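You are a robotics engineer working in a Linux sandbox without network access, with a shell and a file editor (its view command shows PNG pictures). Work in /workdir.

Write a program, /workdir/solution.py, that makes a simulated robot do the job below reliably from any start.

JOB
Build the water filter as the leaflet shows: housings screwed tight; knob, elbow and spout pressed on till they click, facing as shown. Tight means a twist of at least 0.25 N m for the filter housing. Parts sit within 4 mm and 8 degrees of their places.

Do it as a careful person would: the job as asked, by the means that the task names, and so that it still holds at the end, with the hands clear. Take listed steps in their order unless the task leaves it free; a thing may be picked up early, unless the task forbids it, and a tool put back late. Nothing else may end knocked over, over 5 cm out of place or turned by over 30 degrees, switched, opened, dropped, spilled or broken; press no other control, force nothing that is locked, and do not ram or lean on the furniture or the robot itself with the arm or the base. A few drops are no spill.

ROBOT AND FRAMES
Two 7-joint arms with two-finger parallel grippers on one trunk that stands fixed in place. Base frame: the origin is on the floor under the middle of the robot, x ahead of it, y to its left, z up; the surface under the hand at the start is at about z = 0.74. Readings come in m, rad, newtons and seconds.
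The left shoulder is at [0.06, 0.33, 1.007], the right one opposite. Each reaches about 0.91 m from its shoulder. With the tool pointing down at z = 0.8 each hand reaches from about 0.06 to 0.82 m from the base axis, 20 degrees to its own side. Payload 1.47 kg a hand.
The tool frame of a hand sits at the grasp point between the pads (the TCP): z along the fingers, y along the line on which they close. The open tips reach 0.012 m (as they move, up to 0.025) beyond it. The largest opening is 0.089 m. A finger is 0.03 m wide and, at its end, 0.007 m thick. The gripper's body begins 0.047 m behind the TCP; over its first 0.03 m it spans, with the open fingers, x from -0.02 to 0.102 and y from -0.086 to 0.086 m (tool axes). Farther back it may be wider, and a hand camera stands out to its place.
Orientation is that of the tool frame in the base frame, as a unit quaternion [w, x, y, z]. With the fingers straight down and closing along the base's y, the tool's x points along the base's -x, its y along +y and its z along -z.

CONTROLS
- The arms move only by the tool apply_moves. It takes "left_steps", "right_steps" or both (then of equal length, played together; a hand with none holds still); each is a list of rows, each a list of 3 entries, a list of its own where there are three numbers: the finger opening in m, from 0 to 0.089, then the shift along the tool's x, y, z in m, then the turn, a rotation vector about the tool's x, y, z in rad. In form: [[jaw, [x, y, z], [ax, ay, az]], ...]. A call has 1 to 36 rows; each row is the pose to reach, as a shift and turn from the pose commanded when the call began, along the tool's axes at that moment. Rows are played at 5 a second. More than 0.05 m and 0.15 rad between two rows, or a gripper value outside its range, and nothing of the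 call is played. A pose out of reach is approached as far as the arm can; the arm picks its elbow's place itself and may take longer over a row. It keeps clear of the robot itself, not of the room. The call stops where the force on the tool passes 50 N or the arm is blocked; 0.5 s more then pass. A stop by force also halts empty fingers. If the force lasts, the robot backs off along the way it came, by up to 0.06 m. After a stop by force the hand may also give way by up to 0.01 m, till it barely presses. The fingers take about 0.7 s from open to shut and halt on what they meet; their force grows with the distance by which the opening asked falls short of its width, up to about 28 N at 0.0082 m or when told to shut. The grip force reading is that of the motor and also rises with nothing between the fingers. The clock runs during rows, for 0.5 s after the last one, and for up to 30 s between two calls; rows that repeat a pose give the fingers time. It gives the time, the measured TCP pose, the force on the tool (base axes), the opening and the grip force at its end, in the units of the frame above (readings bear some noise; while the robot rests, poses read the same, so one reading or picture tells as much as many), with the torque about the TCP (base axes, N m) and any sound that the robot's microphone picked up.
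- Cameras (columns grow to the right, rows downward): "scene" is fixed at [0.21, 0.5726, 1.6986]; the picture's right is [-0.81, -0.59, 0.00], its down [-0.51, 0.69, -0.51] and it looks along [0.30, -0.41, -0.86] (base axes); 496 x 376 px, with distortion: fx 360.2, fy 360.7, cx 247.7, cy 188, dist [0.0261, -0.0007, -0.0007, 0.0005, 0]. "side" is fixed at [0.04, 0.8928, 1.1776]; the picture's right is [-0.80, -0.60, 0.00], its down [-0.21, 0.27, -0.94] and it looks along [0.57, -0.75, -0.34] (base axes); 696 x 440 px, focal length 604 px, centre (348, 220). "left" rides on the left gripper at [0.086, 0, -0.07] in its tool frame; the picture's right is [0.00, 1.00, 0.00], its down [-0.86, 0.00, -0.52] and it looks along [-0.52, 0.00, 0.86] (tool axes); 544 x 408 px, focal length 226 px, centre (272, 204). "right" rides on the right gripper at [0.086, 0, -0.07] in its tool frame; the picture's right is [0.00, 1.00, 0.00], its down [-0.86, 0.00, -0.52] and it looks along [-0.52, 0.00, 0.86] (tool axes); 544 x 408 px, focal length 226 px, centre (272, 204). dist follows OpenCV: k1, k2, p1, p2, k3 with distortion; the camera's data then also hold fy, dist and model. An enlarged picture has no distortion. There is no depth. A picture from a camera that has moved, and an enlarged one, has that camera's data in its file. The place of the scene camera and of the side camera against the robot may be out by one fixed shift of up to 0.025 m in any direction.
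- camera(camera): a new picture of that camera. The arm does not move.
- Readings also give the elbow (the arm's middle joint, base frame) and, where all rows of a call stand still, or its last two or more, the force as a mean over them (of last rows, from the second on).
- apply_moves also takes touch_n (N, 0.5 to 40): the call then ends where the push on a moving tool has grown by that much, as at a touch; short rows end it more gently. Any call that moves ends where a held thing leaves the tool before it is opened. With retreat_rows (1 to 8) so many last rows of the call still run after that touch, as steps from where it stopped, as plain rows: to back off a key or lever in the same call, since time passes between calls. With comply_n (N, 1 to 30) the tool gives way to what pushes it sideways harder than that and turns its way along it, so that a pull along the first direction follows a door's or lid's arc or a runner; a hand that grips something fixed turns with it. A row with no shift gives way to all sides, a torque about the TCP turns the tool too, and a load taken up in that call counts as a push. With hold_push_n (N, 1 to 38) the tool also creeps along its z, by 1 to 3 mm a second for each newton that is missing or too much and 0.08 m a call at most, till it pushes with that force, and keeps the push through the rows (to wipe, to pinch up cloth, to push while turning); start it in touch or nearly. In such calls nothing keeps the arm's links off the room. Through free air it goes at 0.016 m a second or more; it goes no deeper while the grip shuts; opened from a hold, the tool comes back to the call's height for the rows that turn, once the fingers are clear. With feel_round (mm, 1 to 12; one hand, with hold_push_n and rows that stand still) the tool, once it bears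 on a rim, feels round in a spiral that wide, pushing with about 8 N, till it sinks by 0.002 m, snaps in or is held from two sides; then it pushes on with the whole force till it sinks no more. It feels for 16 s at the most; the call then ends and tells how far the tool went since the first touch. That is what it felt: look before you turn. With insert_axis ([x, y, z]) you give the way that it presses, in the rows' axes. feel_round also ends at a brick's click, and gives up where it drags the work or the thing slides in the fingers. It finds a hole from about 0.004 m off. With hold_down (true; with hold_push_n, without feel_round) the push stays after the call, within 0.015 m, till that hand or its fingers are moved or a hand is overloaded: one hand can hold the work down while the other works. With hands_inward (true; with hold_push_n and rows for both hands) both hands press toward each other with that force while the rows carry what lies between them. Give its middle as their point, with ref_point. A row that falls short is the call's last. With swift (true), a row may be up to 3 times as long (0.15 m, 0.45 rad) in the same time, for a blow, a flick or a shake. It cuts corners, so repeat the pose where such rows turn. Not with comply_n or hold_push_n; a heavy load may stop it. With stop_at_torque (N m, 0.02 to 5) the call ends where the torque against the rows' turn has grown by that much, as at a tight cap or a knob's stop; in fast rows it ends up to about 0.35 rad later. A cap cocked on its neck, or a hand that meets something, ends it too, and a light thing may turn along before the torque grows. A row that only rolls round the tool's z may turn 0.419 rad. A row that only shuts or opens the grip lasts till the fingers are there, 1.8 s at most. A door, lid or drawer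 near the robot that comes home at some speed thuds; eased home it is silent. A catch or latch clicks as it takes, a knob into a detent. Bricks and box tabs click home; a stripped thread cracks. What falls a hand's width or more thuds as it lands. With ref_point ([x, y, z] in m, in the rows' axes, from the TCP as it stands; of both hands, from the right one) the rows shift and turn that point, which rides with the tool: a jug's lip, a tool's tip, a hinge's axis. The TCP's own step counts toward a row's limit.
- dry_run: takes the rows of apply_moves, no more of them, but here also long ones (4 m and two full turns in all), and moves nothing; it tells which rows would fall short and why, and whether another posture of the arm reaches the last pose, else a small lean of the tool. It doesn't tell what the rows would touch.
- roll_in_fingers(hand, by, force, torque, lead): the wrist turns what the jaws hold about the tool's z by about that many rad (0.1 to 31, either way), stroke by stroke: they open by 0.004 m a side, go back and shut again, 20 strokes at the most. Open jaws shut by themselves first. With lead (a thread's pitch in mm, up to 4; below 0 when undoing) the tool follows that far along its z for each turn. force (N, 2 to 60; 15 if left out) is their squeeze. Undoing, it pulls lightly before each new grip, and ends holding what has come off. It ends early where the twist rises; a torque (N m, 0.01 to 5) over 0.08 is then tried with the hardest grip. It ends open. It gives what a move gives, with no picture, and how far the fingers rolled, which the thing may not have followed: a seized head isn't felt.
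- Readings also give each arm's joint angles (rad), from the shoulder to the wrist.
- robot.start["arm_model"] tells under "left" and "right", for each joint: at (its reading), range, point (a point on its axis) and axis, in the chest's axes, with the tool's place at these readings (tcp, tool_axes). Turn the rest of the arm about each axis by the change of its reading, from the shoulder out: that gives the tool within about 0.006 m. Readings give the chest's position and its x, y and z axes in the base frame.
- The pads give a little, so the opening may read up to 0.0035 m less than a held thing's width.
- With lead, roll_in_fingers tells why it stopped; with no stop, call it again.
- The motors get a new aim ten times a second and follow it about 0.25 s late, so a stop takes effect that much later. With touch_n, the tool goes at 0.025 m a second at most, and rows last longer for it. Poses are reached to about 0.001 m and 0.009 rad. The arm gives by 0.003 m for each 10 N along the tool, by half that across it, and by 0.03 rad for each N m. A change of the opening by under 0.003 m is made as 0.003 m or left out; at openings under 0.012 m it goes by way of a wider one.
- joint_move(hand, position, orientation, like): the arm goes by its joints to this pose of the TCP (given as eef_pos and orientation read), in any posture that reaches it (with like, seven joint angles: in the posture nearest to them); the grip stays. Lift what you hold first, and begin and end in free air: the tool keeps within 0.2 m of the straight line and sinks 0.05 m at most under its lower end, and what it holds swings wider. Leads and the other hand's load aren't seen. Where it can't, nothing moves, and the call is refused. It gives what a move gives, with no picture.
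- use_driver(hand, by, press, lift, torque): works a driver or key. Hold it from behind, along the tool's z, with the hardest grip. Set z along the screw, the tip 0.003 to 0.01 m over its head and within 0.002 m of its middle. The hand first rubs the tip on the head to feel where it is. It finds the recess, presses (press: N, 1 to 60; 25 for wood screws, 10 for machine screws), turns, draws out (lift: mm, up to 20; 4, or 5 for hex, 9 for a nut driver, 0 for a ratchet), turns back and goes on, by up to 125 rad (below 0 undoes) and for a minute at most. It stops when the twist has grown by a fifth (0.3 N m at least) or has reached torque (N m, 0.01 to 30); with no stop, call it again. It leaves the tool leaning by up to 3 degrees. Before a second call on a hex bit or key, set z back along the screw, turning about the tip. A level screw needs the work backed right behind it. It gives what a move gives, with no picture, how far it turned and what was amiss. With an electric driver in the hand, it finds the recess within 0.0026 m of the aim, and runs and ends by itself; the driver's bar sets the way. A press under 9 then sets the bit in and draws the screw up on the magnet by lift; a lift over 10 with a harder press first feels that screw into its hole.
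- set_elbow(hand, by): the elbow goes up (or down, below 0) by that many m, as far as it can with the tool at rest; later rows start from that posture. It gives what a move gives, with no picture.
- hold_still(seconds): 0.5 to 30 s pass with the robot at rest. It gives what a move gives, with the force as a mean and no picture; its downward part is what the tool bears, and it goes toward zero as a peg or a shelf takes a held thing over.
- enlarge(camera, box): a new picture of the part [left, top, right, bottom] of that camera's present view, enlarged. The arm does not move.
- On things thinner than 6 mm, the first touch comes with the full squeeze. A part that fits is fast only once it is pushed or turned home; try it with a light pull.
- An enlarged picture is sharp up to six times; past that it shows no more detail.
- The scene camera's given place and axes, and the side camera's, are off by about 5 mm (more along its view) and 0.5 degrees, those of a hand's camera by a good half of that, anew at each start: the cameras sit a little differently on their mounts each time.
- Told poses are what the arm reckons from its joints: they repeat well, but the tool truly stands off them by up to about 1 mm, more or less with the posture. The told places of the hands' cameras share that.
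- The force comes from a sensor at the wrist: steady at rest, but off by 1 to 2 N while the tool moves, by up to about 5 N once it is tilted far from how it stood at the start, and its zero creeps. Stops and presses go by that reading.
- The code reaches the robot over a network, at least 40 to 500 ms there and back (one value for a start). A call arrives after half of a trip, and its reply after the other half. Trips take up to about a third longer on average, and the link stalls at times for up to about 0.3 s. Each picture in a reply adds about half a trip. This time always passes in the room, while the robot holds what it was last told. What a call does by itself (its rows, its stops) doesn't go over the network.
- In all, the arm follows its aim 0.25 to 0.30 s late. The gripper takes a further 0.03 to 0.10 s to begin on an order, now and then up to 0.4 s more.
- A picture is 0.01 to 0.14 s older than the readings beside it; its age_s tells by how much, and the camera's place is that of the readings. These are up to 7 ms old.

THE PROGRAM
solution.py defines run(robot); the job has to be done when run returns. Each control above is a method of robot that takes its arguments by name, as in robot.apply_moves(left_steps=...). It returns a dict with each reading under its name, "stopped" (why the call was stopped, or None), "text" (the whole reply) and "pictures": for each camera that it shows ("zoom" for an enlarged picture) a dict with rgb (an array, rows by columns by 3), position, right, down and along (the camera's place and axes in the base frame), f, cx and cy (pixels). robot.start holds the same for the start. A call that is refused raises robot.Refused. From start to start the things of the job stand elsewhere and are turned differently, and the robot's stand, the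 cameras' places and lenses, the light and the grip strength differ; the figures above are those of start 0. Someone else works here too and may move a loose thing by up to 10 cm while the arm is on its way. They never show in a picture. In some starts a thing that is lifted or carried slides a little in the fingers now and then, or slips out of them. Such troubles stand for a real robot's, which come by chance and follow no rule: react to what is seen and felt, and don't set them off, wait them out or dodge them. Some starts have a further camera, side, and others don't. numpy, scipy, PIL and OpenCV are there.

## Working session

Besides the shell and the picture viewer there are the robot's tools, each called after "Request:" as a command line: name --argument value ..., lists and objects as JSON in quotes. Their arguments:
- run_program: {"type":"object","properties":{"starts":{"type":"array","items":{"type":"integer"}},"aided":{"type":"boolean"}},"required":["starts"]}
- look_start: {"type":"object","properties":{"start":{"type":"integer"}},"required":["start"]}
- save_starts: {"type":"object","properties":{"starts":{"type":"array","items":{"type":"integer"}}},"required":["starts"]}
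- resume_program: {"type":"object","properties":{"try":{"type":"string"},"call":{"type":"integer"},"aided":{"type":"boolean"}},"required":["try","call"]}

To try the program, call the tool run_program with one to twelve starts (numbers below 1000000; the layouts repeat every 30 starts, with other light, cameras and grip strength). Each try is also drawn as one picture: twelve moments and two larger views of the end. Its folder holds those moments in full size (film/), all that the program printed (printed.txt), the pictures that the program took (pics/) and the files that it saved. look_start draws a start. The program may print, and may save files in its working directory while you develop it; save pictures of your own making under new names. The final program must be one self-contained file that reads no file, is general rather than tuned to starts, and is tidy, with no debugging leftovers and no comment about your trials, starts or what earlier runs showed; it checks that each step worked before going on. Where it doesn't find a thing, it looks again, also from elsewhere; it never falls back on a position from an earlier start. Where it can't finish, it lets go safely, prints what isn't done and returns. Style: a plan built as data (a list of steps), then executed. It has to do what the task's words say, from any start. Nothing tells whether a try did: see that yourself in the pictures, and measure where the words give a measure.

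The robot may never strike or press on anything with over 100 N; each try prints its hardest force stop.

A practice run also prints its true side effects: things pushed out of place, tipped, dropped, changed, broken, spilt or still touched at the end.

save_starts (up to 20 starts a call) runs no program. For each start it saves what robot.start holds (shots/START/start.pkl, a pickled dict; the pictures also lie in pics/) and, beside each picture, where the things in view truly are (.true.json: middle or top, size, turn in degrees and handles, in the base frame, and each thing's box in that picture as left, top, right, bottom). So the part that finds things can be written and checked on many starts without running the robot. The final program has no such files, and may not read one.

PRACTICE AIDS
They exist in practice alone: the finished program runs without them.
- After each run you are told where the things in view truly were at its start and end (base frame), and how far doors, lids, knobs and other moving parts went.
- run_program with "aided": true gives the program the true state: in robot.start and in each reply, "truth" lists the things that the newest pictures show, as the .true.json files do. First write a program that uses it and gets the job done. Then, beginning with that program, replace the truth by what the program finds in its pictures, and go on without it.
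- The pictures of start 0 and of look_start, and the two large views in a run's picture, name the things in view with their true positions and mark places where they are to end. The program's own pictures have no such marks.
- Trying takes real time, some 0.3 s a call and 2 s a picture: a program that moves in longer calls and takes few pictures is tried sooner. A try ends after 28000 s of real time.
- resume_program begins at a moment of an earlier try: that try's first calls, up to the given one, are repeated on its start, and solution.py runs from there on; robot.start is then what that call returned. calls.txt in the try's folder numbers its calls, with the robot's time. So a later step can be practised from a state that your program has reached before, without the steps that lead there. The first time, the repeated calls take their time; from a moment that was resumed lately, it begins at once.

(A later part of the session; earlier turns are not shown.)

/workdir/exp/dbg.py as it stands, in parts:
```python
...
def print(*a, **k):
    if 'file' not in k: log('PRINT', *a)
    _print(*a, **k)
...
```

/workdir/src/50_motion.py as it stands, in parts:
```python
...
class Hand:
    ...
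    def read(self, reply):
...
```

```bash
cd /workdir; cat src/47_scene.py src/50_motion.py
```

```text
# ---------------------------------------------------------------- what is where

EVERY_YAW = np.arange(0, 360, 15) * DEG
FACING = np.arange(-30, 31, 5) * DEG
PLAIN, GOOD, SURE, CLEAR, SEEN = 0.6, 0.5, 0.4, 0.4, 0.3
LOOSE_KINDS = [*CARTRIDGES.values(), *[PLUG] * 3, *[HOUSING] * 3, KNOB, ELBOW, CUP, GRATE]
HOLDERS = {RING: 20 * MM, SPOUT: 28 * MM}


def overlap(a, b):
    """How deep the surface of one thing lies inside the other."""
    if np.linalg.norm(a.middle - b.middle) > a.kind.reach + b.kind.reach:
        return 0.0
    points = carry(a.pose, np.vstack([a.kind.cloud, a.kind.centre]))
    return -min(s.depth(carry(inverse(b.pose @ s.pose), points)).min() for s in b.kind.solids)


class Scene:
    """The things on the table, as last seen."""

    def __init__(self):
        self.things = []

    def every(self, *kinds):
        return [thing for thing in self.things if thing.kind in kinds]

    def screens(self, but=()):
        """The solids that can hide things; the clear housings do not count."""
        return [pair for thing in self.things if thing not in but for pair in thing.placed_solids()
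                if pair[1].colour != "glass"]

    def floor(self, point):
        """The height of the top on which a thing would rest at this point."""
        for thing in self.every(BASE, RACK, STAND):
            plate = thing.kind.solids[0]
            if (np.abs(carry(inverse(thing.pose @ plate.pose), point)[:2]) < plate.half[:2]).all():
                return thing.pose[2, 3] + 2 * plate.half[2]
        return TABLE

    def colours_in(self, views):
        return ColourMap(views, [pair for thing in self.every(LEAFLET) for pair in thing.placed_solids()])

    def candidates(self, kind, colours, views, count, but=(), rests=None, yaws=EVERY_YAW, needed=0):
        """Examined poses for a kind at the places that its colours suggest; more, while too few are good."""
        finds, others = [], [thing for thing in self.things if thing not in but]
        left = {False: 3 * count, True: 3}
        for poses in colours.places(kind, rests or [shift(z=TABLE) @ T for T in kind.rests], yaws):
            rise = 0 if rests or not poses else self.floor(carry(poses[0], kind.centre)) - TABLE
            poses = [shift(z=rise) @ T for T in poses if left[rise > 0]]
            poses = [T for T in poses if all(overlap(Thing(kind, T), other) < 8 * MM for other in others)]
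            if poses:
                finds.append(examine(kind, poses, views, self.screens(but)))
                left[rise > 0] -= 1
            good = [carry(find.pose, kind.centre) for find in finds if find.score > GOOD]
            apart = sum(all(np.linalg.norm(a - b) > 0.02 for b in good[:i]) for i, a in enumerate(good))
            if left[False] <= (2 * count if apart >= needed else 0):
                break
        return finds

    def claim(self, wanted, finds, least=SURE):
        """Give the best finds that do not overlap to the things wanted; gives those left without.

        The grate comes last, as its plain outline fits the cup too.
        """
        wanted, taken = list(wanted), []
        for find in sorted(finds, key=lambda find: (find.kind is GRATE, -find.score)):
            here = Thing(find.kind, find.pose)
            suitors = [thing for thing in wanted if thing.kind is find.kind]
            apart = all(max(overlap(here, t), overlap(t, here)) < 4 * MM and distance(t.pose, here.pose) > 0.012
                        for t in taken)
            if find.score > least and suitors and apart:
                thing = min(suitors, key=lambda thing: np.linalg.norm(thing.middle - here.middle))
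                thing.built_in &= here.sits_at(thing.pose)
                thing.pose = find.pose
                wanted.remove(thing)
                taken.append(thing)
        self.things += [thing for thing in taken if thing not in self.things]
        return wanted

    def search(self, wanted, views, least, **how):
        """Look for the things in the pictures; gives those that were not found."""
        if not wanted:
            return []
        colours = self.colours_in(views)
        finds = [find for kind, count in Counter(thing.kind for thing in wanted).items()
                 for find in self.candidates(kind, colours, views, count + 4, wanted, needed=count, **how)]
        return self.claim(wanted, finds, least)

    def search_closely(self, wanted, views, least):
        """Look for things that went astray: also on the deck, at their haunts, and leaning on others."""
        colours = self.colours_in(views)
        screens, finds = self.screens(wanted), []
        others = [thing for thing in self.things if thing not in wanted]
        for thing in wanted:
            thing.strayed = True
        for kind in dict.fromkeys(thing.kind for thing in wanted):
            some = self.candidates(kind, colours, views, 5, wanted, needed=1)
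            lifted = self.candidates(kind, colours, views, 5, wanted, [raised(T, TABLE + DECK * MM) for T in kind.rests])
            some += [find for find in lifted if self.floor(carry(find.pose, kind.centre)) > TABLE + 2 * BOARD * MM]
            if kind in HOLDERS:
                some += self.candidates(kind, colours, views, 3, wanted, [shift(z=TABLE + HOLDERS[kind])])
            some += [examine(kind, [T], views, screens) for thing in wanted if thing.kind is kind
                     for T in (thing.pose, *thing.haunts)]
            some += [examine_leaning(kind, find.pose, views, screens)
                     for find in sorted(some, key=lambda find: -find.score)[:4]]
            mirages = [point for thing in wanted if thing.kind is kind for point in thing.mirages]
            for find in some:
                here = Thing(kind, find.pose)
                if all(overlap(here, other) < 5 * MM for other in others):
                    doubts = sum(np.linalg.norm(point - here.middle) < 0.01 for point in mirages)
                    finds.append(find._replace(score=find.score * 0.85 ** doubts))
        return self.claim(wanted, finds, least)

    def reconsider(self, thing, views, score):
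        """Try every way that a thing could lie in its place; gives whether one beats the score clearly."""
        place = shift(*thing.middle[:2], self.floor(thing.middle))
        poses = [place @ T for group in resting_poses(thing.kind, thing.kind.rests, EVERY_YAW) for T in group]
        find = examine(thing.kind, poses, views, self.screens([thing]))
        better = find.score > max(score + 0.15, SURE)
        if better:
            thing.pose = find.pose
        return better

    def move_base(self, T):
        """Note that the base stands at T, with all that is built in."""
        base = self.every(BASE)[0]
        push = T @ inverse(base.pose)
        for thing in self.things:
            if thing is base or thing.built_in:
                thing.pose = push @ thing.pose

    def doubtful(self, views):
        """The loose things that the pictures should show in their places, and do not."""
        result = []
        for thing in self.every(RING, SPOUT, *LOOSE_KINDS):
            screens = self.screens([thing])
            shown = [v for v in views if v.shows(thing.cloud, screens).mean() > 0.6]
            if shown and not thing.fast:
                T, support = fit(thing.kind, thing.pose, shown, (2, 2, 0, 0, 0, 3), screens=screens)
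                if support * np.sqrt(colour_fit(thing.kind, T, shown, screens)) < SEEN / (1 + thing.built_in):
                    result.append(thing)
        return result

    def take_stock(self, views, least):
        """Find whatever is still missing, the large things first; gives those that did not score the least."""
        def lacking(kinds):
            return [Thing(kind, np.eye(4)) for kind in dict.fromkeys(kinds)
                    for _ in range(kinds.count(kind) - len(self.every(kind)))]

        missing = []
        for kinds, height in (([RING] * 3, HOLDERS[RING]), ([LEAFLET], 0), ([SPOUT], HOLDERS[SPOUT])):
            missing += self.search(lacking(kinds), views, least, rests=[shift(z=TABLE + height)], yaws=FACING)
        rings, spouts = sorted(self.every(RING), key=lambda ring: ring.middle[1]), self.every(SPOUT)
        if len(rings) == 3 and not self.every(RACK):
            across = np.cross(rings[2].middle - rings[0].middle, Z)
            self.things.append(Thing(RACK, frame((*rings[1].middle[:2], TABLE), Z, across)))
            for ring in rings:
                ring.pose = frame(ring.pose[:3, 3], Z, across)
        if spouts and not self.every(STAND):
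            guess = frame((*spouts[0].pose[:2, 3], TABLE), Z, spouts[0].pose[:3, 0])
            self.things.append(Thing(STAND, locate(STAND, guess, views, (2, 2, 0, 0, 0, 6))[0]))
        return missing + self.search(lacking(LOOSE_KINDS), views, least)

    def note_clutter(self, views):
        """Box in whatever else stands on the table: places that no picture shows as wood or as a known thing."""
        colours = ColourMap(views, [pair for thing in self.things for pair in thing.placed_solids()])
        heights = np.zeros(colours.shape)
        for z in np.arange(0.006, 0.25, 0.012):
            solid = (colours.level("other", TABLE + z) > 0.8) & (heights > z - 0.02)
            heights[solid] = z + 0.006
        tall = cv2.morphologyEx((heights > 0.03).astype(np.uint8), cv2.MORPH_OPEN, np.ones((5, 5), np.uint8))
        count, labels = cv2.connectedComponents(tall)
        for label in range(1, count):
            cells = np.argwhere(labels == label)
            centre, size, angle = cv2.minAreaRect((colours.corner + CELL * cells).astype(np.float32) / MM)
            box = Block((-size[0] / 2, size[0] / 2), (-size[1] / 2, size[1] / 2), (0, heights[labels == label].max() / MM))
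            self.things.append(Thing(Kind("other thing", [box], sure=False), shift(*np.array(centre) * MM, TABLE) @ turn(Z, angle * DEG)))


# ---------------------------------------------------------------- moving

DOWNWARD = np.diag([-1.0, 1.0, -1.0, 1.0])
ROLL_LIMIT = 148 * DEG
ELBOW_UP = [-0.6, -0.5, 0.0, 2.3, 0.0, 1.35, -1.85]


def tool_pose(position, yaw):
    """Fingers straight down; at yaw 0 the camera is on the robot's side of them."""
    return pose(position) @ turn(Z, yaw) @ DOWNWARD


def drawn_back(T, height):
    """The tool at a height over T, come half from above and half along its fingers."""
    way = Z - T[:3, 2]
    return pose(way * height / way[2]) @ T


def dot(a, b):
    return (a * b).sum(-1, keepdims=True)


class Hand:
    """One arm with its gripper and camera.

    pose is where the tool is, and aim where it was last sent: rows count from the aim.
    """

    def __init__(self, robot, side):
        self.robot, self.side = robot, side
        self.sign = 1 if side == "left" else -1
        self.model = robot.start["arm_model"][side]
        self.chest = pose(robot.start["chest position"], np.transpose(robot.start["chest axes"]))
        self.shoulder, self.home = carry(self.chest, self.model["point"][0]), self.tool_at(ELBOW_UP)
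        self.offset, self.lens_error, self.wood = np.eye(4), np.eye(4), None
        self.held, self.hold, self.grip = None, None, None
        self.shunned, self.clicked, self.slipped = [], False, False
        self.read(robot.start)
        self.aim, self.jaw, self.free_force = self.pose, min(self.opening, WIDEST), self.force

    def read(self, reply):
        if self.side + "_eef_pos" in reply:
            axes = Rotation.from_quat(np.roll(reply[self.side + "_orientation"], -1)).as_matrix()
            self.pose = self.offset @ pose(reply[self.side + "_eef_pos"], axes)
            self.opening = reply[self.side + "_grip_width"]
            self.force = np.array(reply[self.side + "_wrist_force"])
            self.joints, self.elbow = reply[self.side + "_joint angles"], reply[self.side + "_elbow"]
        if "held thing left the tool" in str(reply["stopped"]):
            self.slipped = True
        self.clicked = (self.clicked or "heard: snap" in reply["text"]) and "heard: pop" not in reply["text"]
        if self.held:
            self.held.pose = self.pose @ self.hold
        return reply

    def correct_by(self, offset):
        """Shift this arm's reckoning, so that both arms agree on where things are."""
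        self.pose, self.aim, self.offset = offset @ self.pose, offset @ self.aim, offset @ self.offset

    def posture(self, T):
        """The wrist's middle as seen from the shoulder, its way outward, and the last joint's roll."""
        x, z = T[..., :3, 0], T[..., :3, 2]
        flange = T[..., :3, 3] - WRIST_BACK * z - self.shoulder
        outward = unit(flange - z * dot(flange, z))
        roll = np.arctan2(dot(np.cross(outward, x), z), dot(outward, x))[..., 0]
        return flange - WRIST_ASIDE * outward, outward, roll

    def with_roll(self, position, z, roll):
        outward = self.posture(frame(position, z, (0.3, 0.5, 0.8)))[1]
        return frame(position, z, outward) @ turn(Z, roll)

    def stretch(self, T):
        return np.linalg.norm(self.posture(T)[0], axis=-1) / (UPPER_ARM + FOREARM)

    def strain(self, T):
        """How awkward poses are for the arm; infinite where they are out of reach."""
        wrist, _, roll = self.posture(T)
        stretch, near = self.stretch(T), np.hypot(wrist[..., 0], wrist[..., 1])
        across = np.linalg.norm(wrist + 2 * self.shoulder[1] * Y, axis=-1)
        cost = (3 * ramp(stretch, 0.9, 0.975) ** 2 + 8 * ramp(stretch, 0.42, 0.26) ** 2 + 2 * ramp(near, 0.22, 0.13)
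                + 4 * ramp(across, 0.45, 0.27) ** 2 + ramp(abs(roll), 2.0, ROLL_LIMIT))
        for failed in self.shunned:
            alike = np.abs(T - failed)
            cost = cost + 6 * ((alike[..., :3].max((-1, -2)) < 0.4) & (alike[..., :2, 3].max(-1) < 0.04))
        beyond = (stretch > 0.975) | (near < 0.13) | (across < 0.27) | (wrist[..., 0] < 0.06) | (abs(roll) > ROLL_LIMIT)
        return np.where(beyond, np.inf, cost)

    def twisted(self, limit):
        """Whether the elbow or the wrist has drifted from its usual way by more than the limit (rad)."""
        return abs(self.joints[2]) > limit or abs(self.joints[4]) > 2 * limit or self.joints[5] < 0.2

    def between(self, A, B, step=0.048, swing=0.145):
        """Poses from A to B, B included, that never roll the wrist through its stop."""
        first, last = self.posture(A)[2], self.posture(B)[2]
        if A is self.aim:
            first = wrapped(first + self.sign * self.joints[6]) - self.sign * self.joints[6]
        axis, lean = unit(np.cross(A[:3, 2], B[:3, 2])), angle_between(A[:3, 2], B[:3, 2])
        count = max(1, int(np.ceil(distance(A, B) / step)))
        while True:
            poses = [self.with_roll(A[:3, 3] + s * (B[:3, 3] - A[:3, 3]),
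                                    carry(turn(axis, s * lean), A[:3, 2]), first + s * (last - first))
                     for s in np.arange(1, count + 1) / count]
            worst = max(np.linalg.norm(rotation_vector(P, Q)) for P, Q in zip([A] + poses, poses))
            if worst <= swing or count > 80:
                return poses
            count = max(count + 1, int(count * min(worst / swing, 2)))

    def steps(self, poses):
        rows = [[self.jaw, (inverse(self.aim) @ T)[:3, 3].tolist(), rotation_vector(self.aim, T).tolist()] for T in poses]
        return {self.side + "_steps": rows}

    def first_miss(self, stops):
        """Try a way without moving; gives the number of the first stop that the arm would not get to, or None."""
        legs = [self.between(A, B, 0.15, 0.7) for A, B in zip([self.aim] + stops, stops)]
        try:
            short = re.search(r"fall short: row (\d+)", self.robot.dry_run(**self.steps(sum(legs, [])[:36]))["text"])
        except self.robot.Refused:
            return None
        return short and int(np.searchsorted(np.cumsum([len(leg) for leg in legs]), int(short[1])))

    def play(self, poses, **options):
        """Go through the poses, in as many calls as they need; gives why it stopped, or None."""
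        while poses:
            count = 1
            while count < min(len(poses), 36) and np.linalg.norm(rotation_vector(self.aim, poses[count])) < 2.9:
                count += 1
            reply = self.read(self.robot.apply_moves(**self.steps(poses[:count]), **options))
            astray = (reply["stopped"] or "out of reach" in reply["text"] or "hold_push_n" in options
                      or (distance(self.pose, poses[count - 1]) > 6 * MM and np.linalg.norm(self.force) < 6))
            self.aim = self.pose if astray else poses[count - 1]
            if reply["stopped"]:
                return reply["stopped"]
            poses = poses[count:]
            if astray and poses:
                poses = self.between(self.aim, poses[0]) + poses[1:]
        return None

    def go(self, T, step=0.048, rest=0, **options):
        return self.play(self.between(self.aim, T, step) + [T] * rest, **options)

    def go_exactly(self, T, **options):
        """Go to a pose, let the arm settle and correct what is left over."""
        for _ in range(3):
            if self.go(T, 0.02, rest=3, **options):
                raise Trouble(f"the {self.side} hand met something")
            if distance(self.pose, T) < 0.6 * MM and np.linalg.norm(rotation_vector(self.pose, T)) < 0.008:
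                return
            self.aim = self.pose
        if distance(self.pose, T) > 2.5 * MM:
            self.shunned.append(T)
            raise Trouble(f"the {self.side} hand cannot reach its place")

    def push(self):
        """The force on the tool, beyond what it bore in free air."""
        return self.force - self.free_force

    def give_way(self, down=0.0):
        """Yield a little to the sideways force, while going down (m)."""
        return self.go(pose(self.push() * (0.2 * MM, 0.2 * MM, 0) - down * Z) @ self.aim)

    def set_jaw(self, opening):
        self.jaw = float(np.clip(opening, 0, WIDEST))
        self.play([self.aim])

    def lift_elbow(self):
        self.read(self.robot.set_elbow(hand=self.side, by=0.3))
        self.aim = self.pose

    def tool_at(self, joints):
        """Where these joint angles put the tool."""
        T = self.chest
        for angle, at, point, axis in zip(joints, self.model["at"], self.model["point"], self.model["axis"]):
            T = T @ pose(point) @ turn(unit(np.array(axis)), angle - at) @ pose(-np.array(point))
        return T @ frame(self.model["tcp"], self.model["tool_axes"][2], self.model["tool_axes"][0])

    def untwist(self):
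        """Go home by the joints, with the elbow back over the arm; if that is refused, go by stages."""
        for stages in (1, 3, 7):
            with suppress(self.robot.Refused):
                for joints in np.linspace(self.joints, ELBOW_UP, stages + 1)[1:]:
                    T = self.tool_at(joints)
                    orientation = np.roll(Rotation.from_matrix(T[:3, :3]).as_quat(), 1)
                    self.read(self.robot.joint_move(hand=self.side, position=np.maximum(T[:3, 3], (-1, -1, 1)).tolist(),
                                                    orientation=orientation.tolist(), like=joints.tolist()))
                break
        self.aim = self.pose

    def roll(self, angle, torque, lead):
        """Turn what stands between the fingers; gives how far they rolled and whether it went tight."""
        reply = self.read(self.robot.roll_in_fingers(hand=self.side, by=angle, force=25, torque=torque, lead=lead))
        self.aim, self.jaw = self.pose, min(self.opening, WIDEST)
        return abs(reply["fingers rolled"]), "torque asked for" in str(reply["stopped"])

    def picture(self, box):
        reply = self.read(self.robot.enlarge(camera=self.side, box=[int(round(b)) for b in box]))
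        return View(self, reply["pictures"]["zoom"])

    def wide_view(self):
        return self.picture((78, 0, 466, 291))

    def view_of(self, points, margin):
        """An enlarged picture that holds the points and a margin (m) round them."""
        local = carry(inverse(self.pose @ CAMERA_MOUNT), np.atleast_2d(points))
        scale = 226.4 / np.maximum(local[:, 2:], 0.03)
        pixels = local[:, :2] * scale + (272, 204)
        low, high = (pixels - margin * scale).min(0), (pixels + margin * scale).max(0)
        half = np.array([4, 3]) * np.clip(np.ceil(max((high - low) / (8, 6))), 12, 68)
        middle = np.rint(np.clip((low + high) / 2, half, (544, 408) - half))
        return self.picture(np.concatenate([middle - half, middle + half]))

    def viewpoint(self, point, height, turned, aside=(0, 0, 0)):
        """A pose that has the point in the picture, from as nearly overhead as the arm can."""
        outward = unit((point - self.shoulder) * (1, 1, 0))
        upright = tool_pose((0, 0, 0), heading(outward) + turned * self.sign)
        sight = carry(upright, (-np.sin(22 * DEG), 0, np.cos(22 * DEG)))
        for back in np.arange(0, 0.3, 0.02):
            way = back * outward - height * Z - aside
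            T = (pose(point - way) @ turn(unit(np.cross(sight, way)), angle_between(sight, way))
                 @ upright @ pose(-CAMERA_MOUNT[:3, 3]))
            if self.stretch(T) < 0.95:
                break
        return T
```

```bash
cd /workdir; cat src/60_planning.py
```

```text
# ---------------------------------------------------------------- choosing grips and paths

NEAR = 0.016
YAWS = np.arange(0, 360, 15)
SPINS = np.array([turn(Z, yaw * DEG) for yaw in YAWS])
Grip = namedtuple("Grip", "hold pitch width opening loose yaws cost")
Move = namedtuple("Move", "cost hand thing grip hold target")
Target = namedtuple("Target", "pose mate short depth upright_tool spins", defaults=(None, 0.0, 0.0, False, None))


@lru_cache(None)
def hand_points(millimetres):
    """Points over the hand at a jaw opening, and the room that each should be given."""
    fingers = [carry(s.pose, s.surface(4 * MM if k % 4 < 2 else 7 * MM))
               for k, s in enumerate(finger_solids(millimetres * MM))]
    points = np.vstack(fingers + [carry(s.pose, s.surface(11 * MM)) for s in HAND_BODY])
    return points, np.interp(points[:, 2], (-0.15, -0.05, 0), (12 * MM, 4 * MM, 0))


class Room:
    """The scene as obstacles."""

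    def __init__(self, scene, but=()):
        self.obstacles = [(thing, thing.cloud.min(0) - NEAR - 0.01, thing.cloud.max(0) + NEAR + 0.01,
                           [(inverse(T @ s.pose), s) for T, s in thing.placed_solids()])
                          for thing in scene.things if thing not in but]

    def gaps(self, points, margins):
        """The least distance from the points to the table (under None) and to each thing near them."""
        gaps, low, high = {None: (points[:, 2] - margins).min() - TABLE}, points.min(0), points.max(0)
        for thing, first, last, solids in self.obstacles:
            if (first < high).all() and (last > low).all():
                near = ((points > first) & (points < last)).all(1)
                if near.any():
                    gaps[thing] = min((s.depth(carry(back, points[near])) - margins[near]).min() for back, s in solids)
        return gaps

    def hand_gaps(self, T, opening, load=None):
        points, margins = hand_points(round(opening / MM))
        if load is not None:
            points, margins = np.vstack([points, load]), np.concatenate([margins, np.zeros(len(load))])
        return self.gaps(carry(T, points), margins)

    def crowding(self, T, opening, meant=(), shut=None):
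        """A cost for bringing the hand down to T; infinite if it would touch something.

        The first of the things meant is the one that the fingers shut on there, and lift straight up.
        """
        gaps, stages = {}, [(drawn_back(T, height), opening, ()) for height in (0, 0.012, 0.03, 0.055)]
        stages += [(raised(T, height), opening, meant[:1]) for height in (0.02, 0.045) if T[2, 2] > -0.99]
        for P, jaw, gripped in stages + [(T, shut, meant[:1])] * bool(shut):
            for thing, gap in self.hand_gaps(P, jaw).items():
                if thing not in gripped:
                    gaps[thing] = min(gap, gaps.get(thing, 1))
                    if gap < 0.5 * MM and (thing is None or thing.kind.sure):
                        return np.inf
        return sum(2 * ramp(gap, 3 * MM, 0) ** 2 if thing is None or thing in meant or thing.kind is RACK
                   else 4 * ramp(gap, 6 * MM, 0) ** 2 if thing.kind in (BASE, STAND)
                   else 5 * ramp(gap, NEAR, 0) ** 3 for thing, gap in gaps.items())

    def path(self, hand, goal, opening):
        """Poses that take the hand and what it holds to the goal, as low as is clear."""
        load = carry(hand.hold, hand.held.kind.cloud) if hand.held else None
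        ends = [self.hand_gaps(T, opening, load) for T in (hand.aim, goal)]
        routes = [[goal]]
        for rise, back in product((0, 0.03, 0.06, 0.1, 0.15, 0.2, 0.26), (0, 0.07)):
            top = max(hand.aim[2, 3], goal[2, 3]) + rise
            routes.append([pose(-back * unit((T[:3, 3] - hand.shoulder) * (1, 1, 0))) @ raised(T, top - T[2, 3])
                           for T in (hand.aim, goal)] + [goal])
        best = (-np.inf, None)
        for route in routes:
            poses, here = [], hand.aim
            for corner in route:
                if distance(here, corner) > MM or corner is goal:
                    poses, here = poses + hand.between(here, corner, 0.04), corner
            worst = 0.0 if hand.stretch(np.array(poses)).max() < max(0.99, hand.stretch(goal) + 0.005) else -0.004
            for A, B in zip([hand.aim] + poses, poses):
                for T in hand.between(A, B, 0.021, 0.1):
                    gaps = self.hand_gaps(T, opening, load)
                    worst = min([worst] + [gap - min(NEAR, *(end.get(thing, 1) - MM for end in ends))
                                           for thing, gap in gaps.items()])
                if worst < best[0]:
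                    break
            if worst > best[0]:
                best = (worst, poses)
            if worst >= 0:
                break
        return best[1]


def grips(width, span, wanted, pitches, tips, aside=0, yaws=YAWS, slack=14, loosen=9, spin=0, corner=None):
    """Ways to grip across a part's upright axis, in mm and degrees.

    The pads are to cover a wanted length of the span of heights. tips lists the heights at which
    the axis may pass the fingers' ends; a pitch of 90 grips the side, and one of 180 the foot.
    """
    result, axis = [], np.arange(span[0] + 0.5, span[1])[:, None] * Z * MM
    reach = tip_reach(width * MM)
    for pitch, tip in product(pitches, tips):
        slant = min(abs(pitch), 180 - abs(pitch))
        corners = (0,) if slant in (0, 90) else (0, 7, 13) if slant <= 30 else (0, -4, -8)
        for off, deep in product(corners if corner is None else [corner], (3, 6, 11) if slant == 90 else (0,)):
            height, side = (tip, np.sign(pitch)) if abs(pitch) <= 90 else (sum(span) - tip, -np.sign(pitch))
            hold = (turn(Z, spin * DEG) @ shift(0, aside * MM, height * MM) @ DOWNWARD @ turn(Y, pitch * DEG)
                    @ shift(side * off * MM, 0, deep * MM - reach))
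            x, _, z = carry(inverse(hold), axis).T
            covered = np.sum((np.abs(x) < PAD_HALF) & (z < reach) & (z > reach - 36 * MM))
            if covered >= 0.45 * wanted:
                cost = 6 * max(1 - covered / wanted, 0) + 0.04 * abs(off) + (3 / deep if deep else 0)
                result += [Grip(hold, pitch, width * MM, min((width + room) * MM, WIDEST), (width + loosen) * MM,
                                yaws, cost + extra) for room, extra in ((slack, 0), (7, 1.5))]
    return result


def end_grips(length, depths):
    """Ways to grip a lying part by its two ends, with the fingertips at these depths past its axis, in mm."""
    return [Grip(frame((0, 0, length / 2 * MM), X, way * Y) @ shift(off * MM, 0, deep * MM - tip_reach(length * MM)),
                 90, length * MM, (length + 12) * MM, (length + 9) * MM, YAWS, 3 + 3 / deep + 0.1 * abs(off))
            for way, off, deep in product((-1, 1), (-9, 0, 9), depths)]


SLIGHT, STEEP = (0, -10, 10, -20, 20, -30, 30), (-40, 40, -50, 50, -60, 60)
SIDEWAYS, FROM_FOOT = (-90, 90), (-120, 120, -130, 130, -140, 140, -150, 150)
GRIPS = {RING: [grip for side in (-1, 1) for width, pitches, tips, corner in (
                    (10.5, [0], (-1.2, 0.7), 0), (7.8, (-10, 10), [-1], 5), (6.2, (-20, 20), [-1.2], 9.5))
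                for grip in grips(width, (0, 4), 4, pitches, tips, side * (28 - width / 2),
                                  slack=19.5 - width, loosen=15 - width, corner=corner)],
         PLUG: grips(30, (8, 18), 8, SLIGHT + STEEP + FROM_FOOT, (9.5, 11, 12.5))
         + grips(30, (8, 18), 8, FROM_FOOT, (11,), corner=14),
         HOUSING: grips(52, (13, 98), 28, SLIGHT + STEEP + FROM_FOOT, (66, 52))
         + grips(52, (13, 98), 28, SIDEWAYS, (45, 65)),
         KNOB: grips(28, (0, 19), 13, SLIGHT + STEEP + FROM_FOOT, (3, 6, 9)) + grips(28, (0, 19), 13, SIDEWAYS, (9,))
         + end_grips(19, (7,)),
         CUP: grips(55, (0, 20), 11, SLIGHT, (7, 10, 13)),
         GRATE: grips(55, (5, 15), 8, SLIGHT, (6.5, 8, 10)),
         ELBOW: grips(19, (16, 40), 20, SLIGHT + STEEP[:2], (19, 22), yaws=(90, 270))
         + [grip for side, spin, (pitches, tips) in product((-1, 1), (-9.6, 0, 9.6),
                                                            ((SLIGHT + STEEP, (22, 25)), (SIDEWAYS, (28,))))
            for grip in grips(39.5, (27, 37), 9, pitches, tips, side * 10.3, (90 - side * 90,), spin=spin)]
         + [grip for spin in (-9.6, 0, 9.6)
            for grip in grips(19, (16, 25), 8, SIDEWAYS, (9,), yaws=(0, 180), spin=spin, slack=12)]
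         + end_grips(42, (3, 6)),
         SPOUT: grips(9.4, (30, 97), 17, STEEP[2:], (45,), yaws=(90, 270), slack=16)
         + [grip._replace(cost=grip.cost + 3) for grip in grips(9.4, (30, 97), 17, SLIGHT[-2:] + STEEP, (45, 65), slack=16)],
         **dict.fromkeys(CARTRIDGES.values(), grips(35, (0, 74), 28, SLIGHT + STEEP + FROM_FOOT, (44, 30))
                         + grips(35, (0, 74), 28, SIDEWAYS, (37,)) + end_grips(74, (4, 9)))}


def best_move(hands, thing, target, scene):
    """The cheapest hand and grip with which to take a thing to a target, or None.

    The target's spins tell what it costs to leave the thing turned about its own axis, for each of the YAWS.
    Room for the hand is checked only where the choice hangs on it.
    """
    choice = [grip for grip in GRIPS[thing.kind] if grip.pitch == 0 or not target.upright_tool]
    holds = SPINS @ np.array([grip.hold for grip in choice])[:, None]
    tools = np.stack([thing.pose @ holds, target.pose @ holds], axis=1)
    rooms = (Room(scene), Room(scene, [thing]))
    lean, slant = np.arccos(np.clip(-tools[..., 2, 2], -1, 1)), np.abs(tools[..., 2, 1])
    costs = np.where((lean > 72 * DEG) | (slant > 0.52), np.inf, (lean / (30 * DEG)) ** 2 + (slant / 0.25) ** 2)
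    costs[:, 0] += [np.where(np.isin(YAWS, grip.yaws), grip.cost, np.inf) for grip in choice]
    strains, unchecked = np.stack([hand.strain(tools) for hand in hands], axis=1), np.full(costs.shape, 0.4)
    spins = np.where((YAWS == 0) | thing.kind.round, 0, np.inf) if target.spins is None else target.spins
    spun = circulant(spins).T

    def cheapest(g):
        ends = strains[g] + costs[g] + unchecked[g]
        totals = ends[:, 0, :, None] + ends[:, 1, None, :] + spun
        return totals.min(), *np.unravel_index(totals.argmin(), totals.shape), g

    queue = sorted(map(cheapest, range(len(choice))))
    while np.isfinite(queue[0][0]):
        total, h, a, b, g = queue[0]
        if not unchecked[g, 0, a] and not unchecked[g, 1, b]:
            return Move(total - spun[a, b] + 2 * distance(thing.pose, target.pose), hands[h], thing, choice[g],
                        holds[g, a], target._replace(pose=target.pose @ SPINS[b] @ SPINS[a].T))
        end, k, opening = (0, a, choice[g].opening) if unchecked[g, 0, a] else (1, b, choice[g].loose)
        costs[g, end, k] += rooms[end].crowding(tools[g, end, k], opening, (thing, target.mate), choice[g].width)
        unchecked[g, end, k] = 0
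        heapreplace(queue, cheapest(g))
    return None


def free_spots(scene, thing, count):
    """Clear places on the table, well apart, if possible where both hands reach."""
    spots = np.array(list(product(np.arange(0.31, 0.66, 0.015), np.arange(-0.45, 0.46, 0.015))))
    taken = np.vstack([other.cloud[:, :2] for other in scene.things if other is not thing])
    room = KDTree(taken).query(spots)[0] - thing.kind.reach
    merit = np.minimum(room, 0.05) - 0.12 * np.abs(spots[:, 1]) - 0.1 * np.abs(spots[:, 0] - 0.42)
    merit[room < 0.01] -= 1
    for _ in range(count):
        spot = spots[merit.argmax()]
        merit[np.linalg.norm(spots - spot, axis=1) < 0.09] -= 2
        yield shift(*spot, TABLE)


def find_route(hands, thing, target, scene):
    """The cheapest list of moves that brings a thing to the target, or [] if there is none.

    On the way the thing may be laid down anew, and stood up: on the table, or loosely in its seat.
    """
    def leg(start, goal):
        actual, thing.pose = thing.pose, start
        move = best_move(hands, thing, goal, scene)
        thing.pose = actual
        return move

    def direct(start):
        return list(filter(None, [leg(start, target)]))

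    def by_way_of(stops, onward, start):
        firsts = sorted(filter(None, (leg(start, stop) for stop in stops)), key=lambda move: move.cost)
        best = []
        for first in firsts:
            if route_cost([first]) + 4 < route_cost(best):
                rest = onward(first.target.pose)
                best = min(best, rest and [first] + rest, key=route_cost)
        return best

    @lru_cache(None)
    def standing():
        if thing.kind.round:
            return [Target(spot) for spot in spots]
        return [target._replace(spins=np.array([route_cost(direct(target.pose @ spin)) for spin in SPINS]))]

    def standing_up(start):
        best = direct(start)
        return best if route_cost(best) < 11 else min(best, by_way_of(standing(), direct, start), key=route_cost)

    spots = list(free_spots(scene, thing, 4))
    lying = [Target(spot @ turn(Z, yaw * DEG - heading(rest[:3, 2])) @ rest)
             for spot in spots[:3] for rest in thing.kind.rests if abs(rest[2, 2]) < 0.3 for yaw in (130, 180, 230)]
    best = standing_up(thing.pose)
    return best if route_cost(best) < 24 else min(best, by_way_of(lying, standing_up, thing.pose), key=route_cost)


def route_cost(moves):
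    return sum(move.cost + 4 for move in moves) if moves else np.inf
```

```bash
cd /workdir; cat src/70_handling.py
```

```text
# ---------------------------------------------------------------- looking, taking and putting

SURVEY = [(0.50, 0.03, -0.08), (0.62, 0.16, 0.05), (0.52, 0.32, -0.1), (0.68, 0.47, 0.02), (0.52, 0.52, -0.03)]
SECOND_SURVEY = [(0.40, 0.10, 0.03), (0.74, 0.18, -0.05), (0.42, 0.42, 0.06), (0.76, 0.40, -0.12)]
NEAR_SURVEY = [(-0.04, 0.04, -0.08), (0.03, 0.0, 0.06), (0.0, -0.05, -0.02)]
HOVER, SPOUT_WEIGHT = 0.025, 0.75
SWIVELS = np.arange(-36, 37, 12) * DEG


def hover_over(thing, T):
    return drawn_back(T, np.clip(thing.cloud[:, 2].max() + 0.045 - T[2, 3], 0.07, 0.1))


def between_pads(kind, hold, opening):
    """Whether both pads touch a part that has this pose in the tool's frame."""
    tip = tip_reach(opening)
    for y in (-opening / 2, opening / 2):
        pad = np.array(list(product(np.linspace(-PAD_HALF, PAD_HALF, 13), [y], np.linspace(tip - 0.036, tip, 15))))
        if min(s.depth(carry(inverse(hold @ s.pose), pad)).min() for s in kind.solids) > 2.5 * MM:
            return False
    return True


class Worker:
    """The two hands and what they know of the table."""

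    def __init__(self, robot):
        self.scene, self.lost = Scene(), []
        self.hands = [Hand(robot, "left"), Hand(robot, "right")]

    # -- getting about

    def hand_at(self, thing):
        return min(self.hands, key=lambda hand: distance(hand.pose, thing.pose))

    def make_way(self, hand):
        """Park the other hand, and this one too if its arm has twisted."""
        for other in self.hands:
            if other is not hand or (hand.twisted(0.8) and not hand.held):
                self.park(other)

    def travel(self, hand, goal, jaw=None):
        """Go to a pose through free air."""
        self.make_way(hand)
        self.fly(hand, goal, jaw)

    def fly(self, hand, goal, jaw=None):
        poses = Room(self.scene, [hand.held]).path(hand, goal, max(jaw or 0, hand.opening))
        hand.jaw = jaw or hand.jaw
        stopped = hand.play(poses)
        self.check_hold(hand)
        if stopped:
            raise Trouble(f"the {hand.side} hand was stopped on its way")
        if hand.elbow[2] < hand.shoulder[2]:
            hand.lift_elbow()

    def park(self, hand):
        if distance(hand.pose, hand.home) > 0.01:
            self.fly(hand, hand.home)
        if hand.twisted(0.3) or distance(hand.pose, hand.home) > 0.01:
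            hand.untwist()

    def miss(self, thing, why):
        """Note that a thing has to be looked for, and give up this try."""
        thing.built_in = False
        self.lost.append(thing)
        raise Trouble(f"the {thing.kind.name} {why}")

    def check_hold(self, hand):
        if hand.held and (hand.slipped or hand.opening < 2.5 * MM):
            thing, hand.held = hand.held, None
            hand.set_jaw(max(hand.opening + 8 * MM, 20 * MM))
            self.miss(thing, "slipped out of the fingers")

    # -- looking

    def overview(self, hand, places, height=0.41):
        views = []
        for x, y, ahead in places:
            self.travel(hand, hand.viewpoint(np.array([x, y * hand.sign, TABLE]), height, 90 * DEG, ahead * X), WIDEST)
            views.append(hand.wide_view())
        return views

    def calibrate(self, hand, base):
        """Find how the hand's camera sits; gives the base's pose as this hand sees it."""
        middle, views = carry(base.pose, (-0.03, -0.02, DECK * MM)), []
        for turned, aside in ((50, -0.06 * X), (150, 0.05 * hand.sign * Y), (250, -0.06 * X + 0.1 * hand.sign * Y)):
            self.travel(hand, hand.viewpoint(middle, 0.26, turned * DEG, aside), 0.056)
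            hand.play([hand.aim])
            views.append(hand.picture((108, 24, 436, 270)))
        self.travel(hand, hand.viewpoint(np.array([0.5, 0.35 * hand.sign, TABLE]), 0.3, 180 * DEG), 0.056)
        seen, support = calibrate(hand, base.pose, views, hand.picture((172, 215, 372, 365)))
        if support < CLEAR:
            raise Trouble(f"the {hand.side} camera does not show the base clearly")
        return frame((*seen[:2, 3], TABLE), Z, seen[:3, 0])

    def survey(self):
        """Find everything on the table, and how the cameras sit on the hands."""
        self.scene, views = Scene(), []
        for hand in self.hands:
            views += self.overview(hand, SURVEY)
            hand.wood = wood_tone(views[-len(SURVEY):])
        base = Thing(BASE, np.eye(4))
        if self.scene.search([base], views, SEEN, rests=[shift(z=TABLE)], yaws=FACING):
            raise Trouble("the base was not found")
        left, right = self.hands
        base.pose = self.calibrate(right, base)
        left.correct_by(pose((base.pose - self.calibrate(left, base))[:3, 3]))
        for hand in self.hands:
            if self.scene.take_stock(views, GOOD):
                views += self.overview(hand, SECOND_SURVEY, 0.33)
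        self.scene.take_stock(views, SURE)
        self.scene.note_clutter(views)

    def look_down_on(self, hand, thing, aside=(0, 0, 0)):
        top, room = np.array([*thing.middle[:2], thing.cloud[:, 2].max()]), Room(self.scene)
        for height, turned in product((0.19, 0.23, 0.28), (110, 180, 250)):
            T = hand.viewpoint(top, height, turned * DEG, aside)
            if min(room.hand_gaps(T, hand.opening).values()) > NEAR and hand.strain(T) < 4:
                break
        self.travel(hand, T)
        hand.play([hand.aim])
        return hand.view_of(thing.cloud, 0.02)

    def review(self, point, lost=()):
        """Look round a point, and farther till the lost things are found; notes whatever has moved."""
        x, y, _ = point
        hands = sorted(self.hands, key=lambda hand: -hand.sign * y)
        near = [(x + dx, abs(y) + dy, ahead) for dx, dy, ahead in NEAR_SURVEY]
        views = []
        for hand, places, height, least in [(hands[0], near, 0.33, SURE), *product(hands, [SURVEY], [0.41], [SURE]),
                                            (hands[0], SECOND_SURVEY, 0.33, SURE), (hands[1], SECOND_SURVEY, 0.33, SEEN)]:
            views += self.overview(hand, places, height)
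            wanted = list(dict.fromkeys([*lost, *self.scene.doubtful(views)]))
            lost = [thing for thing in self.scene.search_closely(wanted, views, least) if thing in lost]
            if not lost:
                return
        self.scene.things = [thing for thing in self.scene.things if thing not in lost]
        raise Trouble(f"the {lost[0].kind.name} was not found")

    def sight_base(self):
        """See by its outline whether the base has been pushed; if it has gone far, look for everything again."""
        base = self.scene.every(BASE)[0]
        hand = self.hand_at(base)
        self.travel(hand, hand.viewpoint(base.middle, 0.3, 200 * DEG), WIDEST)
        hand.play([hand.aim])
        T, support = locate(OUTLINE, base.pose, [hand.view_of(base.cloud, 0.02)], (8, 8, 0, 0, 0, 2.5),
                            self.scene.screens([base]))
        if support < SURE:
            views = [view for hand in self.hands for view in self.overview(hand, SURVEY)]
            finds = self.scene.candidates(BASE, self.scene.colours_in(views), views, 5, self.scene.things,
                                          [shift(z=TABLE)], FACING)
            best = max((locate(OUTLINE, find.pose, views, (8, 8, 0, 0, 0, 2.5)) for find in finds), key=lambda one: one[1])
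            if best[1] > SURE and distance(best[0], base.pose) > 7 * MM:
                self.scene.move_base(best[0])
                self.review(base.middle)
        elif np.abs(carry(T, BASE.cloud) - base.cloud).max() > 1.5 * MM:
            self.scene.move_base(T)

    def sight(self, thing, views, span):
        """Correct a resting thing's pose from close pictures; gives how well it was seen.

        The spout and the elbow, once they stand on their stems, may have swivelled far.
        """
        kind, screens = thing.kind, self.scene.screens([thing])
        on_stem = not kind.round and thing.pose[2, 2] > 0.99
        spin = 0 if kind.round and abs(thing.pose[2, 2]) > 0.99 else 8

        def tried(swivel):
            T, support = locate(kind, thing.pose @ turn(Z, swivel), views, (span, span, 0, 0, 0, spin), screens)
            if kind is SPOUT and on_stem:
                T, support = fit_on_stem(T, views, screens)
            return T, support * np.sqrt(colour_fit(kind, T, views, screens))

        T, score = max(map(tried, SWIVELS if on_stem else [0]), key=lambda one: one[1])
        if score > SEEN:
            thing.pose = frame(T[:3, 3], Z, T[:3, 0]) if on_stem else T
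        return score

    def sight_held(self, hand, view):
        """Correct the pose in which the hand holds its thing; gives whether it was seen.

        A ring may droop, and other things may have slid down between the pads, before or after
        they were turned over. As one picture hardly tells depth, these need a clearly better fit.
        """
        kind, T = hand.held.kind, view.tool @ hand.hold
        pads = view.tool @ shift(z=tip_reach(hand.opening) - (3 if kind is RING else 10) * MM)
        sway, spin = 3 if kind is RING else 1, 0.7 if kind.round else 3

        def drooped():
            rough = locate(kind, T, [view], (4, 0, 0, 16, 12, 0), pivot=pads)[0]
            return fit(kind, rough, [view], (3, sway, 0, 5, 5, 0), pivot=pads)

        def slid(way, swing=10):
            track = frame(pads[:3, 3], way, np.cross(pads[:3, 1], way))
            rough = locate(kind, pose(0.01 * unit(way)) @ T, [view], (0, 0, 11, 0, swing, 0), pivot=track)[0]
            return fit(kind, rough, [view], (0, sway, 3, 0.7, 0.3 * swing, spin), pivot=track)

        once_down = -T[:3, :3] @ hand.held.haunts[0][2, :3]
        ways = [-Z] if once_down[2] < -0.9 else [-Z, once_down, once_down - Z]
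        shifted = drooped() if kind is RING else max(map(slid, ways), key=lambda one: one[1])
        free = fit(kind, shifted[0], [view], (3, sway, 3, 0.7, 3, spin), pivot=pads)
        if kind is SPOUT:
            fits = [(slid(-Z, 0), 0), (free, 0.25)]
        else:
            still = fit(kind, T, [view], (3, sway, 0, 0.7, 3, spin), (3, 2, 1.2, 0.7), pivot=pads)
            fits = [(still, 0), (shifted, 0.08), (free, 0.14)]
        possible = [one for one in fits if between_pads(kind, inverse(view.tool) @ one[0][0], hand.opening)]
        (T, support), _ = max(possible or fits[:1], key=lambda one: one[0][1] - one[1])
        if support > CLEAR:
            hand.hold, hand.held.pose = inverse(view.tool) @ T, T
        return support > CLEAR

    # -- taking and putting

    def rehearse(self, move):
        """Whether the arm can follow a move from where it stands; if not, the poses at fault are shunned."""
        hand, grip, goal = move.hand, move.thing.pose @ move.hold, move.target.pose @ move.hold
        stop = hand.first_miss([hover_over(move.thing, grip), grip, raised(grip, 0.07),
                                raised(goal, move.target.depth + HOVER), goal])
        if stop is not None:
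            hand.shunned += [grip] if stop < 3 else [goal] if stop > 3 else [grip, goal]
        return stop is None

    def shun(self, grip):
        for hand in self.hands:
            hand.shunned.append(grip)

    def approach(self, move, rehearsed):
        """Hover over a thing and see just where it lies; gives whether the arm can follow the move."""
        hand, thing = move.hand, move.thing
        self.make_way(hand)
        if rehearsed and not self.rehearse(move):
            return False
        thing.haunts = [thing.pose, raised(move.target.pose, -move.target.short)]
        views = [self.look_down_on(hand, thing)] if thing.kind is SPOUT else []
        self.travel(hand, hover_over(thing, thing.pose @ move.hold), move.grip.opening)
        hand.play([hand.aim])
        views.append(hand.view_of(thing.cloud, 0.02))
        score = self.sight(thing, views, 6)
        if (score < PLAIN or thing.strayed) and self.scene.reconsider(thing, views, score):
            raise Trouble(f"the {thing.kind.name} lies another way than it seemed")
        if score < SEEN:
            thing.mirages.append(thing.middle)
            self.miss(thing, "is not where it was")
        return not rehearsed or self.rehearse(move)

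    def take(self, move):
        hand, thing = move.hand, move.thing
        grip = thing.pose @ move.hold
        hand.go(hover_over(thing, grip))
        if hand.go(drawn_back(grip, 4 * MM), 0.02, touch_n=6):
            self.shun(grip)
            self.miss(thing, "was in the fingers' way")
        hand.go_exactly(grip, touch_n=6)
        if thing.kind is RING and thing.pose[2, 3] < self.scene.floor(thing.middle) + 2 * MM:
            hand.go(raised(grip, -3 * MM), 0.001, touch_n=3)
        hand.free_force = hand.force
        hand.set_jaw(0)
        least, most = (3 * MM, 12 * MM) if thing.kind is RING else move.grip.width + np.array([-3.5, 2]) * MM
        if not least < hand.opening < most:
            hand.set_jaw(move.grip.opening)
            self.shun(grip)
            self.miss(thing, "did not come between the fingers")
        hand.hold = inverse(hand.pose) @ thing.pose
        hand.hold[1, 3] = inverse(move.hold)[1, 3]
        hand.held, hand.grip, hand.slipped, thing.haunts[0] = thing, move.grip, False, thing.pose
        self.lift(hand)

    def lift(self, hand):
        """Lift what has been gripped; if it sticks, or its stand comes up too, put it back."""
        thing, grip = hand.held, hand.aim
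        stuck = hand.go(raised(grip, 0.035), 0.005, rest=3 * (thing.kind is SPOUT), touch_n=25 if thing.fast else 10)
        self.check_hold(hand)
        if stuck or (thing.kind is SPOUT and -hand.push()[2] > 2 * SPOUT_WEIGHT):
            hand.go(grip, 0.003, touch_n=4 + 10 * bool(stuck))
            self.let_go(hand)
            raise Trouble(f"the {thing.kind.name} does not come free")
        thing.fast, thing.screwed = False, 0.0

    def line_up(self, hand, target):
        """Hover over the target and look at it and at the held thing; gives the target's pose as seen."""
        thing, mate = hand.held, target.mate
        self.travel(hand, raised(target.pose @ inverse(hand.hold), target.depth + HOVER))
        hand.play([hand.aim])
        self.check_hold(hand)
        points = np.vstack([thing.cloud, carry(target.pose, thing.kind.cloud)])
        view = hand.view_of(points[points[:, 2] < hand.pose[2, 3] + 0.02], 0.02)
        if not self.sight_held(hand, view):
            raise Trouble(f"the {thing.kind.name} has turned in the fingers")
        if mate is None or mate.kind is BASE:
            return target.pose
        screens = self.scene.screens([mate])
        if len(view.visible_edges(mate.pose, mate.kind, screens).points) < 25:
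            return target.pose
        T, support = locate(mate.kind, mate.pose, [view], (3, 3, 0, 0, 0, 0), screens)
        if support < SEEN:
            self.miss(mate, "is not in its place")
        return pose(0.6 * (T - mate.pose)[:3, 3]) @ target.pose

    def lower(self, hand, T, depth):
        """Lower the held thing till it bears; gives whether it is in its place.

        If it bears on a rim, it gets a gentle push, and then the hand feels round for the way in.
        """
        def on_rim():
            self.check_hold(hand)
            return touched and depth and hand.pose[2, 3] - T[2, 3] > min(depth / 2, 5 * MM)

        hand.go_exactly(raised(T, depth + HOVER))
        hand.clicked, hand.free_force = False, hand.force
        touched = (hand.go(raised(T, depth + 5 * MM), 0.005, rest=3, touch_n=4)
                   or hand.go(raised(T, -10 * MM), 0.0015, touch_n=3))
        if on_rim():
            hand.go(raised(T, -10 * MM), 0.001, touch_n=7)
        if on_rim():
            hand.play([hand.aim] * 2, hold_push_n=8, feel_round=4, insert_axis=(-hand.aim[2, :3]).tolist())
        for _ in range(4):
            if np.linalg.norm(hand.push()[:2]) > 3:
                hand.give_way()
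        self.check_hold(hand)
        return touched and hand.pose[2, 3] - T[2, 3] < (max(depth - 3 * MM, 3 * MM) if depth else 12 * MM)

    def settle_in(self, hand, aimed, depth):
        """Lower the held thing to the pose that aimed() gives; gives whether it went in.

        Further tries go a little along the line of sight, where the camera errs most.
        """
        for along in (0, 3.5 * MM, -3.5 * MM):
            T = aimed() @ inverse(hand.hold)
            sight = unit(T[:3, :3] @ CAMERA_MOUNT[:3, 3] * (1, 1, 0))
            if self.lower(hand, pose(along * sight) @ T, depth):
                return True
            hand.go(raised(hand.aim, depth + HOVER), 0.006)
        return False

    def put(self, hand, target):
        """Bring the held thing to rest at the target, still in the fingers."""
        if not self.settle_in(hand, lambda: self.line_up(hand, target), target.depth):
            raise Trouble(f"the {hand.held.kind.name} does not go in")

    def withdraw(self, hand, thing):
        """Take the hand away from a thing, slowly while the fingers are beside it."""
        clear = drawn_back(hand.aim, 0.035)
        hand.play(hand.between(hand.aim, clear, 0.005) + hand.between(clear, hover_over(thing, hand.aim), 0.015))

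    def let_go(self, hand, lands=None):
        thing, hand.held = hand.held, None
        hand.set_jaw(hand.grip.loose)
        thing.pose = thing.pose if lands is None else lands
        self.withdraw(hand, thing)

    def put_back(self, hand):
        """Set the held thing down where it was taken from; it is let go only once it bears on something."""
        thing, place = hand.held, hand.held.haunts[0]
        depth = 16 * MM if not thing.kind.round and place[2, 2] > 0.99 else 0
        if hand.twisted(1.2):
            self.park(hand)
        self.travel(hand, raised(place @ inverse(hand.hold), depth + HOVER))
        if not (depth and self.settle_in(hand, lambda: place, depth)
                or hand.go(raised(place @ inverse(hand.hold), -0.05), 0.002, touch_n=3)):
            raise Trouble(f"the {thing.kind.name} cannot be set down")
        self.check_hold(hand)
        self.let_go(hand)
        self.lost.append(thing)

    def free_hands(self):
        for hand in sorted(self.hands, key=lambda hand: hand.pose[2, 3]):
            if hand.aim[2, 3] < 0.85 or (hand.held and hand.aim[2, 3] < 0.9):
                hand.go(raised(hand.aim, min(0.9 - hand.aim[2, 3], 0.08)), 0.02)
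            if hand.held:
                self.put_back(hand)

    def recover(self):
        """Get the hands free, and find what went astray in the last try."""
        self.free_hands()
        lost, self.lost = self.lost, []
        if lost:
            self.review(lost[0].middle, lost)
```

```bash
cd /workdir; cat src/*.py > /tmp/all.py; awk 'length>120{print FILENAME": "FNR": "length}' src/*.py; python3 -m pyflakes /tmp/all.py 2>&1 | head; python3 - <<'E'
import re,ast
s=open('/tmp/all.py').read()
t=ast.parse(s)
names=set()
for n in ast.walk(t):
    if isinstance(n,(ast.FunctionDef,ast.ClassDef)): names.add(n.name)
    if isinstance(n,ast.Name) and isinstance(n.ctx,ast.Store): names.add(n.id)
    if isinstance(n,ast.Attribute) and isinstance(n.ctx,ast.Store): names.add(n.attr)
    if isinstance(n,ast.alias): names.add(n.asname or n.name)
    if isinstance(n,ast.arg): names.add(n.arg)
for n in sorted(names):
    if len(re.findall(r'\b'+re.escape(n)+r'\b',s))<2: print('unused',n)
print(re.findall(r'\n\n\n\n+',s).__len__())
E
grep -n truth exp/dbg.py | head; wc -l exp/dbg.py; ls exp | tr '\n' ' '; ls runs/023_start61 runs/023_start61/film | head -30 | tr '\n' ' '
```

```text
src/30_parts.py: 23: 122
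src/47_scene.py: 100: 121
src/47_scene.py: 178: 123
src/47_scene.py: 179: 138
src/50_motion.py: 110: 122
src/60_planning.py: 146: 125
src/70_handling.py: 134: 122
src/70_handling.py: 155: 123
python3.13: No module named pyflakes
0
6:_views = []; _log = open('log.txt', 'w'); _state = dict(calls=0, t=0, truth=None, known={})
18:    pickle.dump(dict(side=self.side, opening=v.opening, lens=self.lens_error, offset=self.offset, wood=self.wood, truth=_state['truth'], call=_state['calls'],
29:        if reply.get('truth'): _state['truth'] = reply['truth']
45:        log('locate v%d' % views[0].number, kind.name, 'HELD' if pivot is not None else '', 'sup %.2f col %.2f' % (s, colour_fit(kind, R, views, screens) if kind.colours else 0), 'moved', mm(carry(R, kind.centre)-carry(T, kind.centre)), (T[:3,:3]@rotation_vector(T, R)/DEG).round(1), _truth(kind, R))
47:def _truth(kind, T):
48:    c = carry(T, kind.centre); ts = [t for t in _state['truth'] or [] if t['name'] == kind.name]
53:    log('held v%d' % view.number, hand.held.kind.name, s, 'moved', mm(carry(hand.hold, c)-carry(b, c)), (b[:3,:3]@rotation_vector(b, hand.hold)/DEG).round(1), _truth(hand.held.kind, hand.held.pose)); return s
96:    _oldring(worker, hand, ring, seat); log('RING v%d' % len(_views), 'tilt %.0f' % (angle_between(ring.pose[:3,2], Z)/DEG), mm(ring.middle-seat[:3,3]), _truth(RING, ring.pose))
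112 exp/dbg.py
calib.pkl dbg.py e1.py e10.py e16.py e17.py e18.py e2.py e3.py e4.py e5.py e6.py e7.py e8.py e9.py lib0.py scenes0.pkl scenes6.pkl runs/023_start61: calls.txt film film.png log.txt pics printed.txt solution.py v001.pkl v002.pkl v003.pkl v004.pkl v005.pkl v006.pkl v007.pkl v008.pkl v009.pkl v010.pkl v011.pkl v012.pkl v013.pkl v014.pkl v015.pkl v016.pkl v017.pkl v018.pkl v019.pkl v020.pkl v021.pkl v022.pkl 
```

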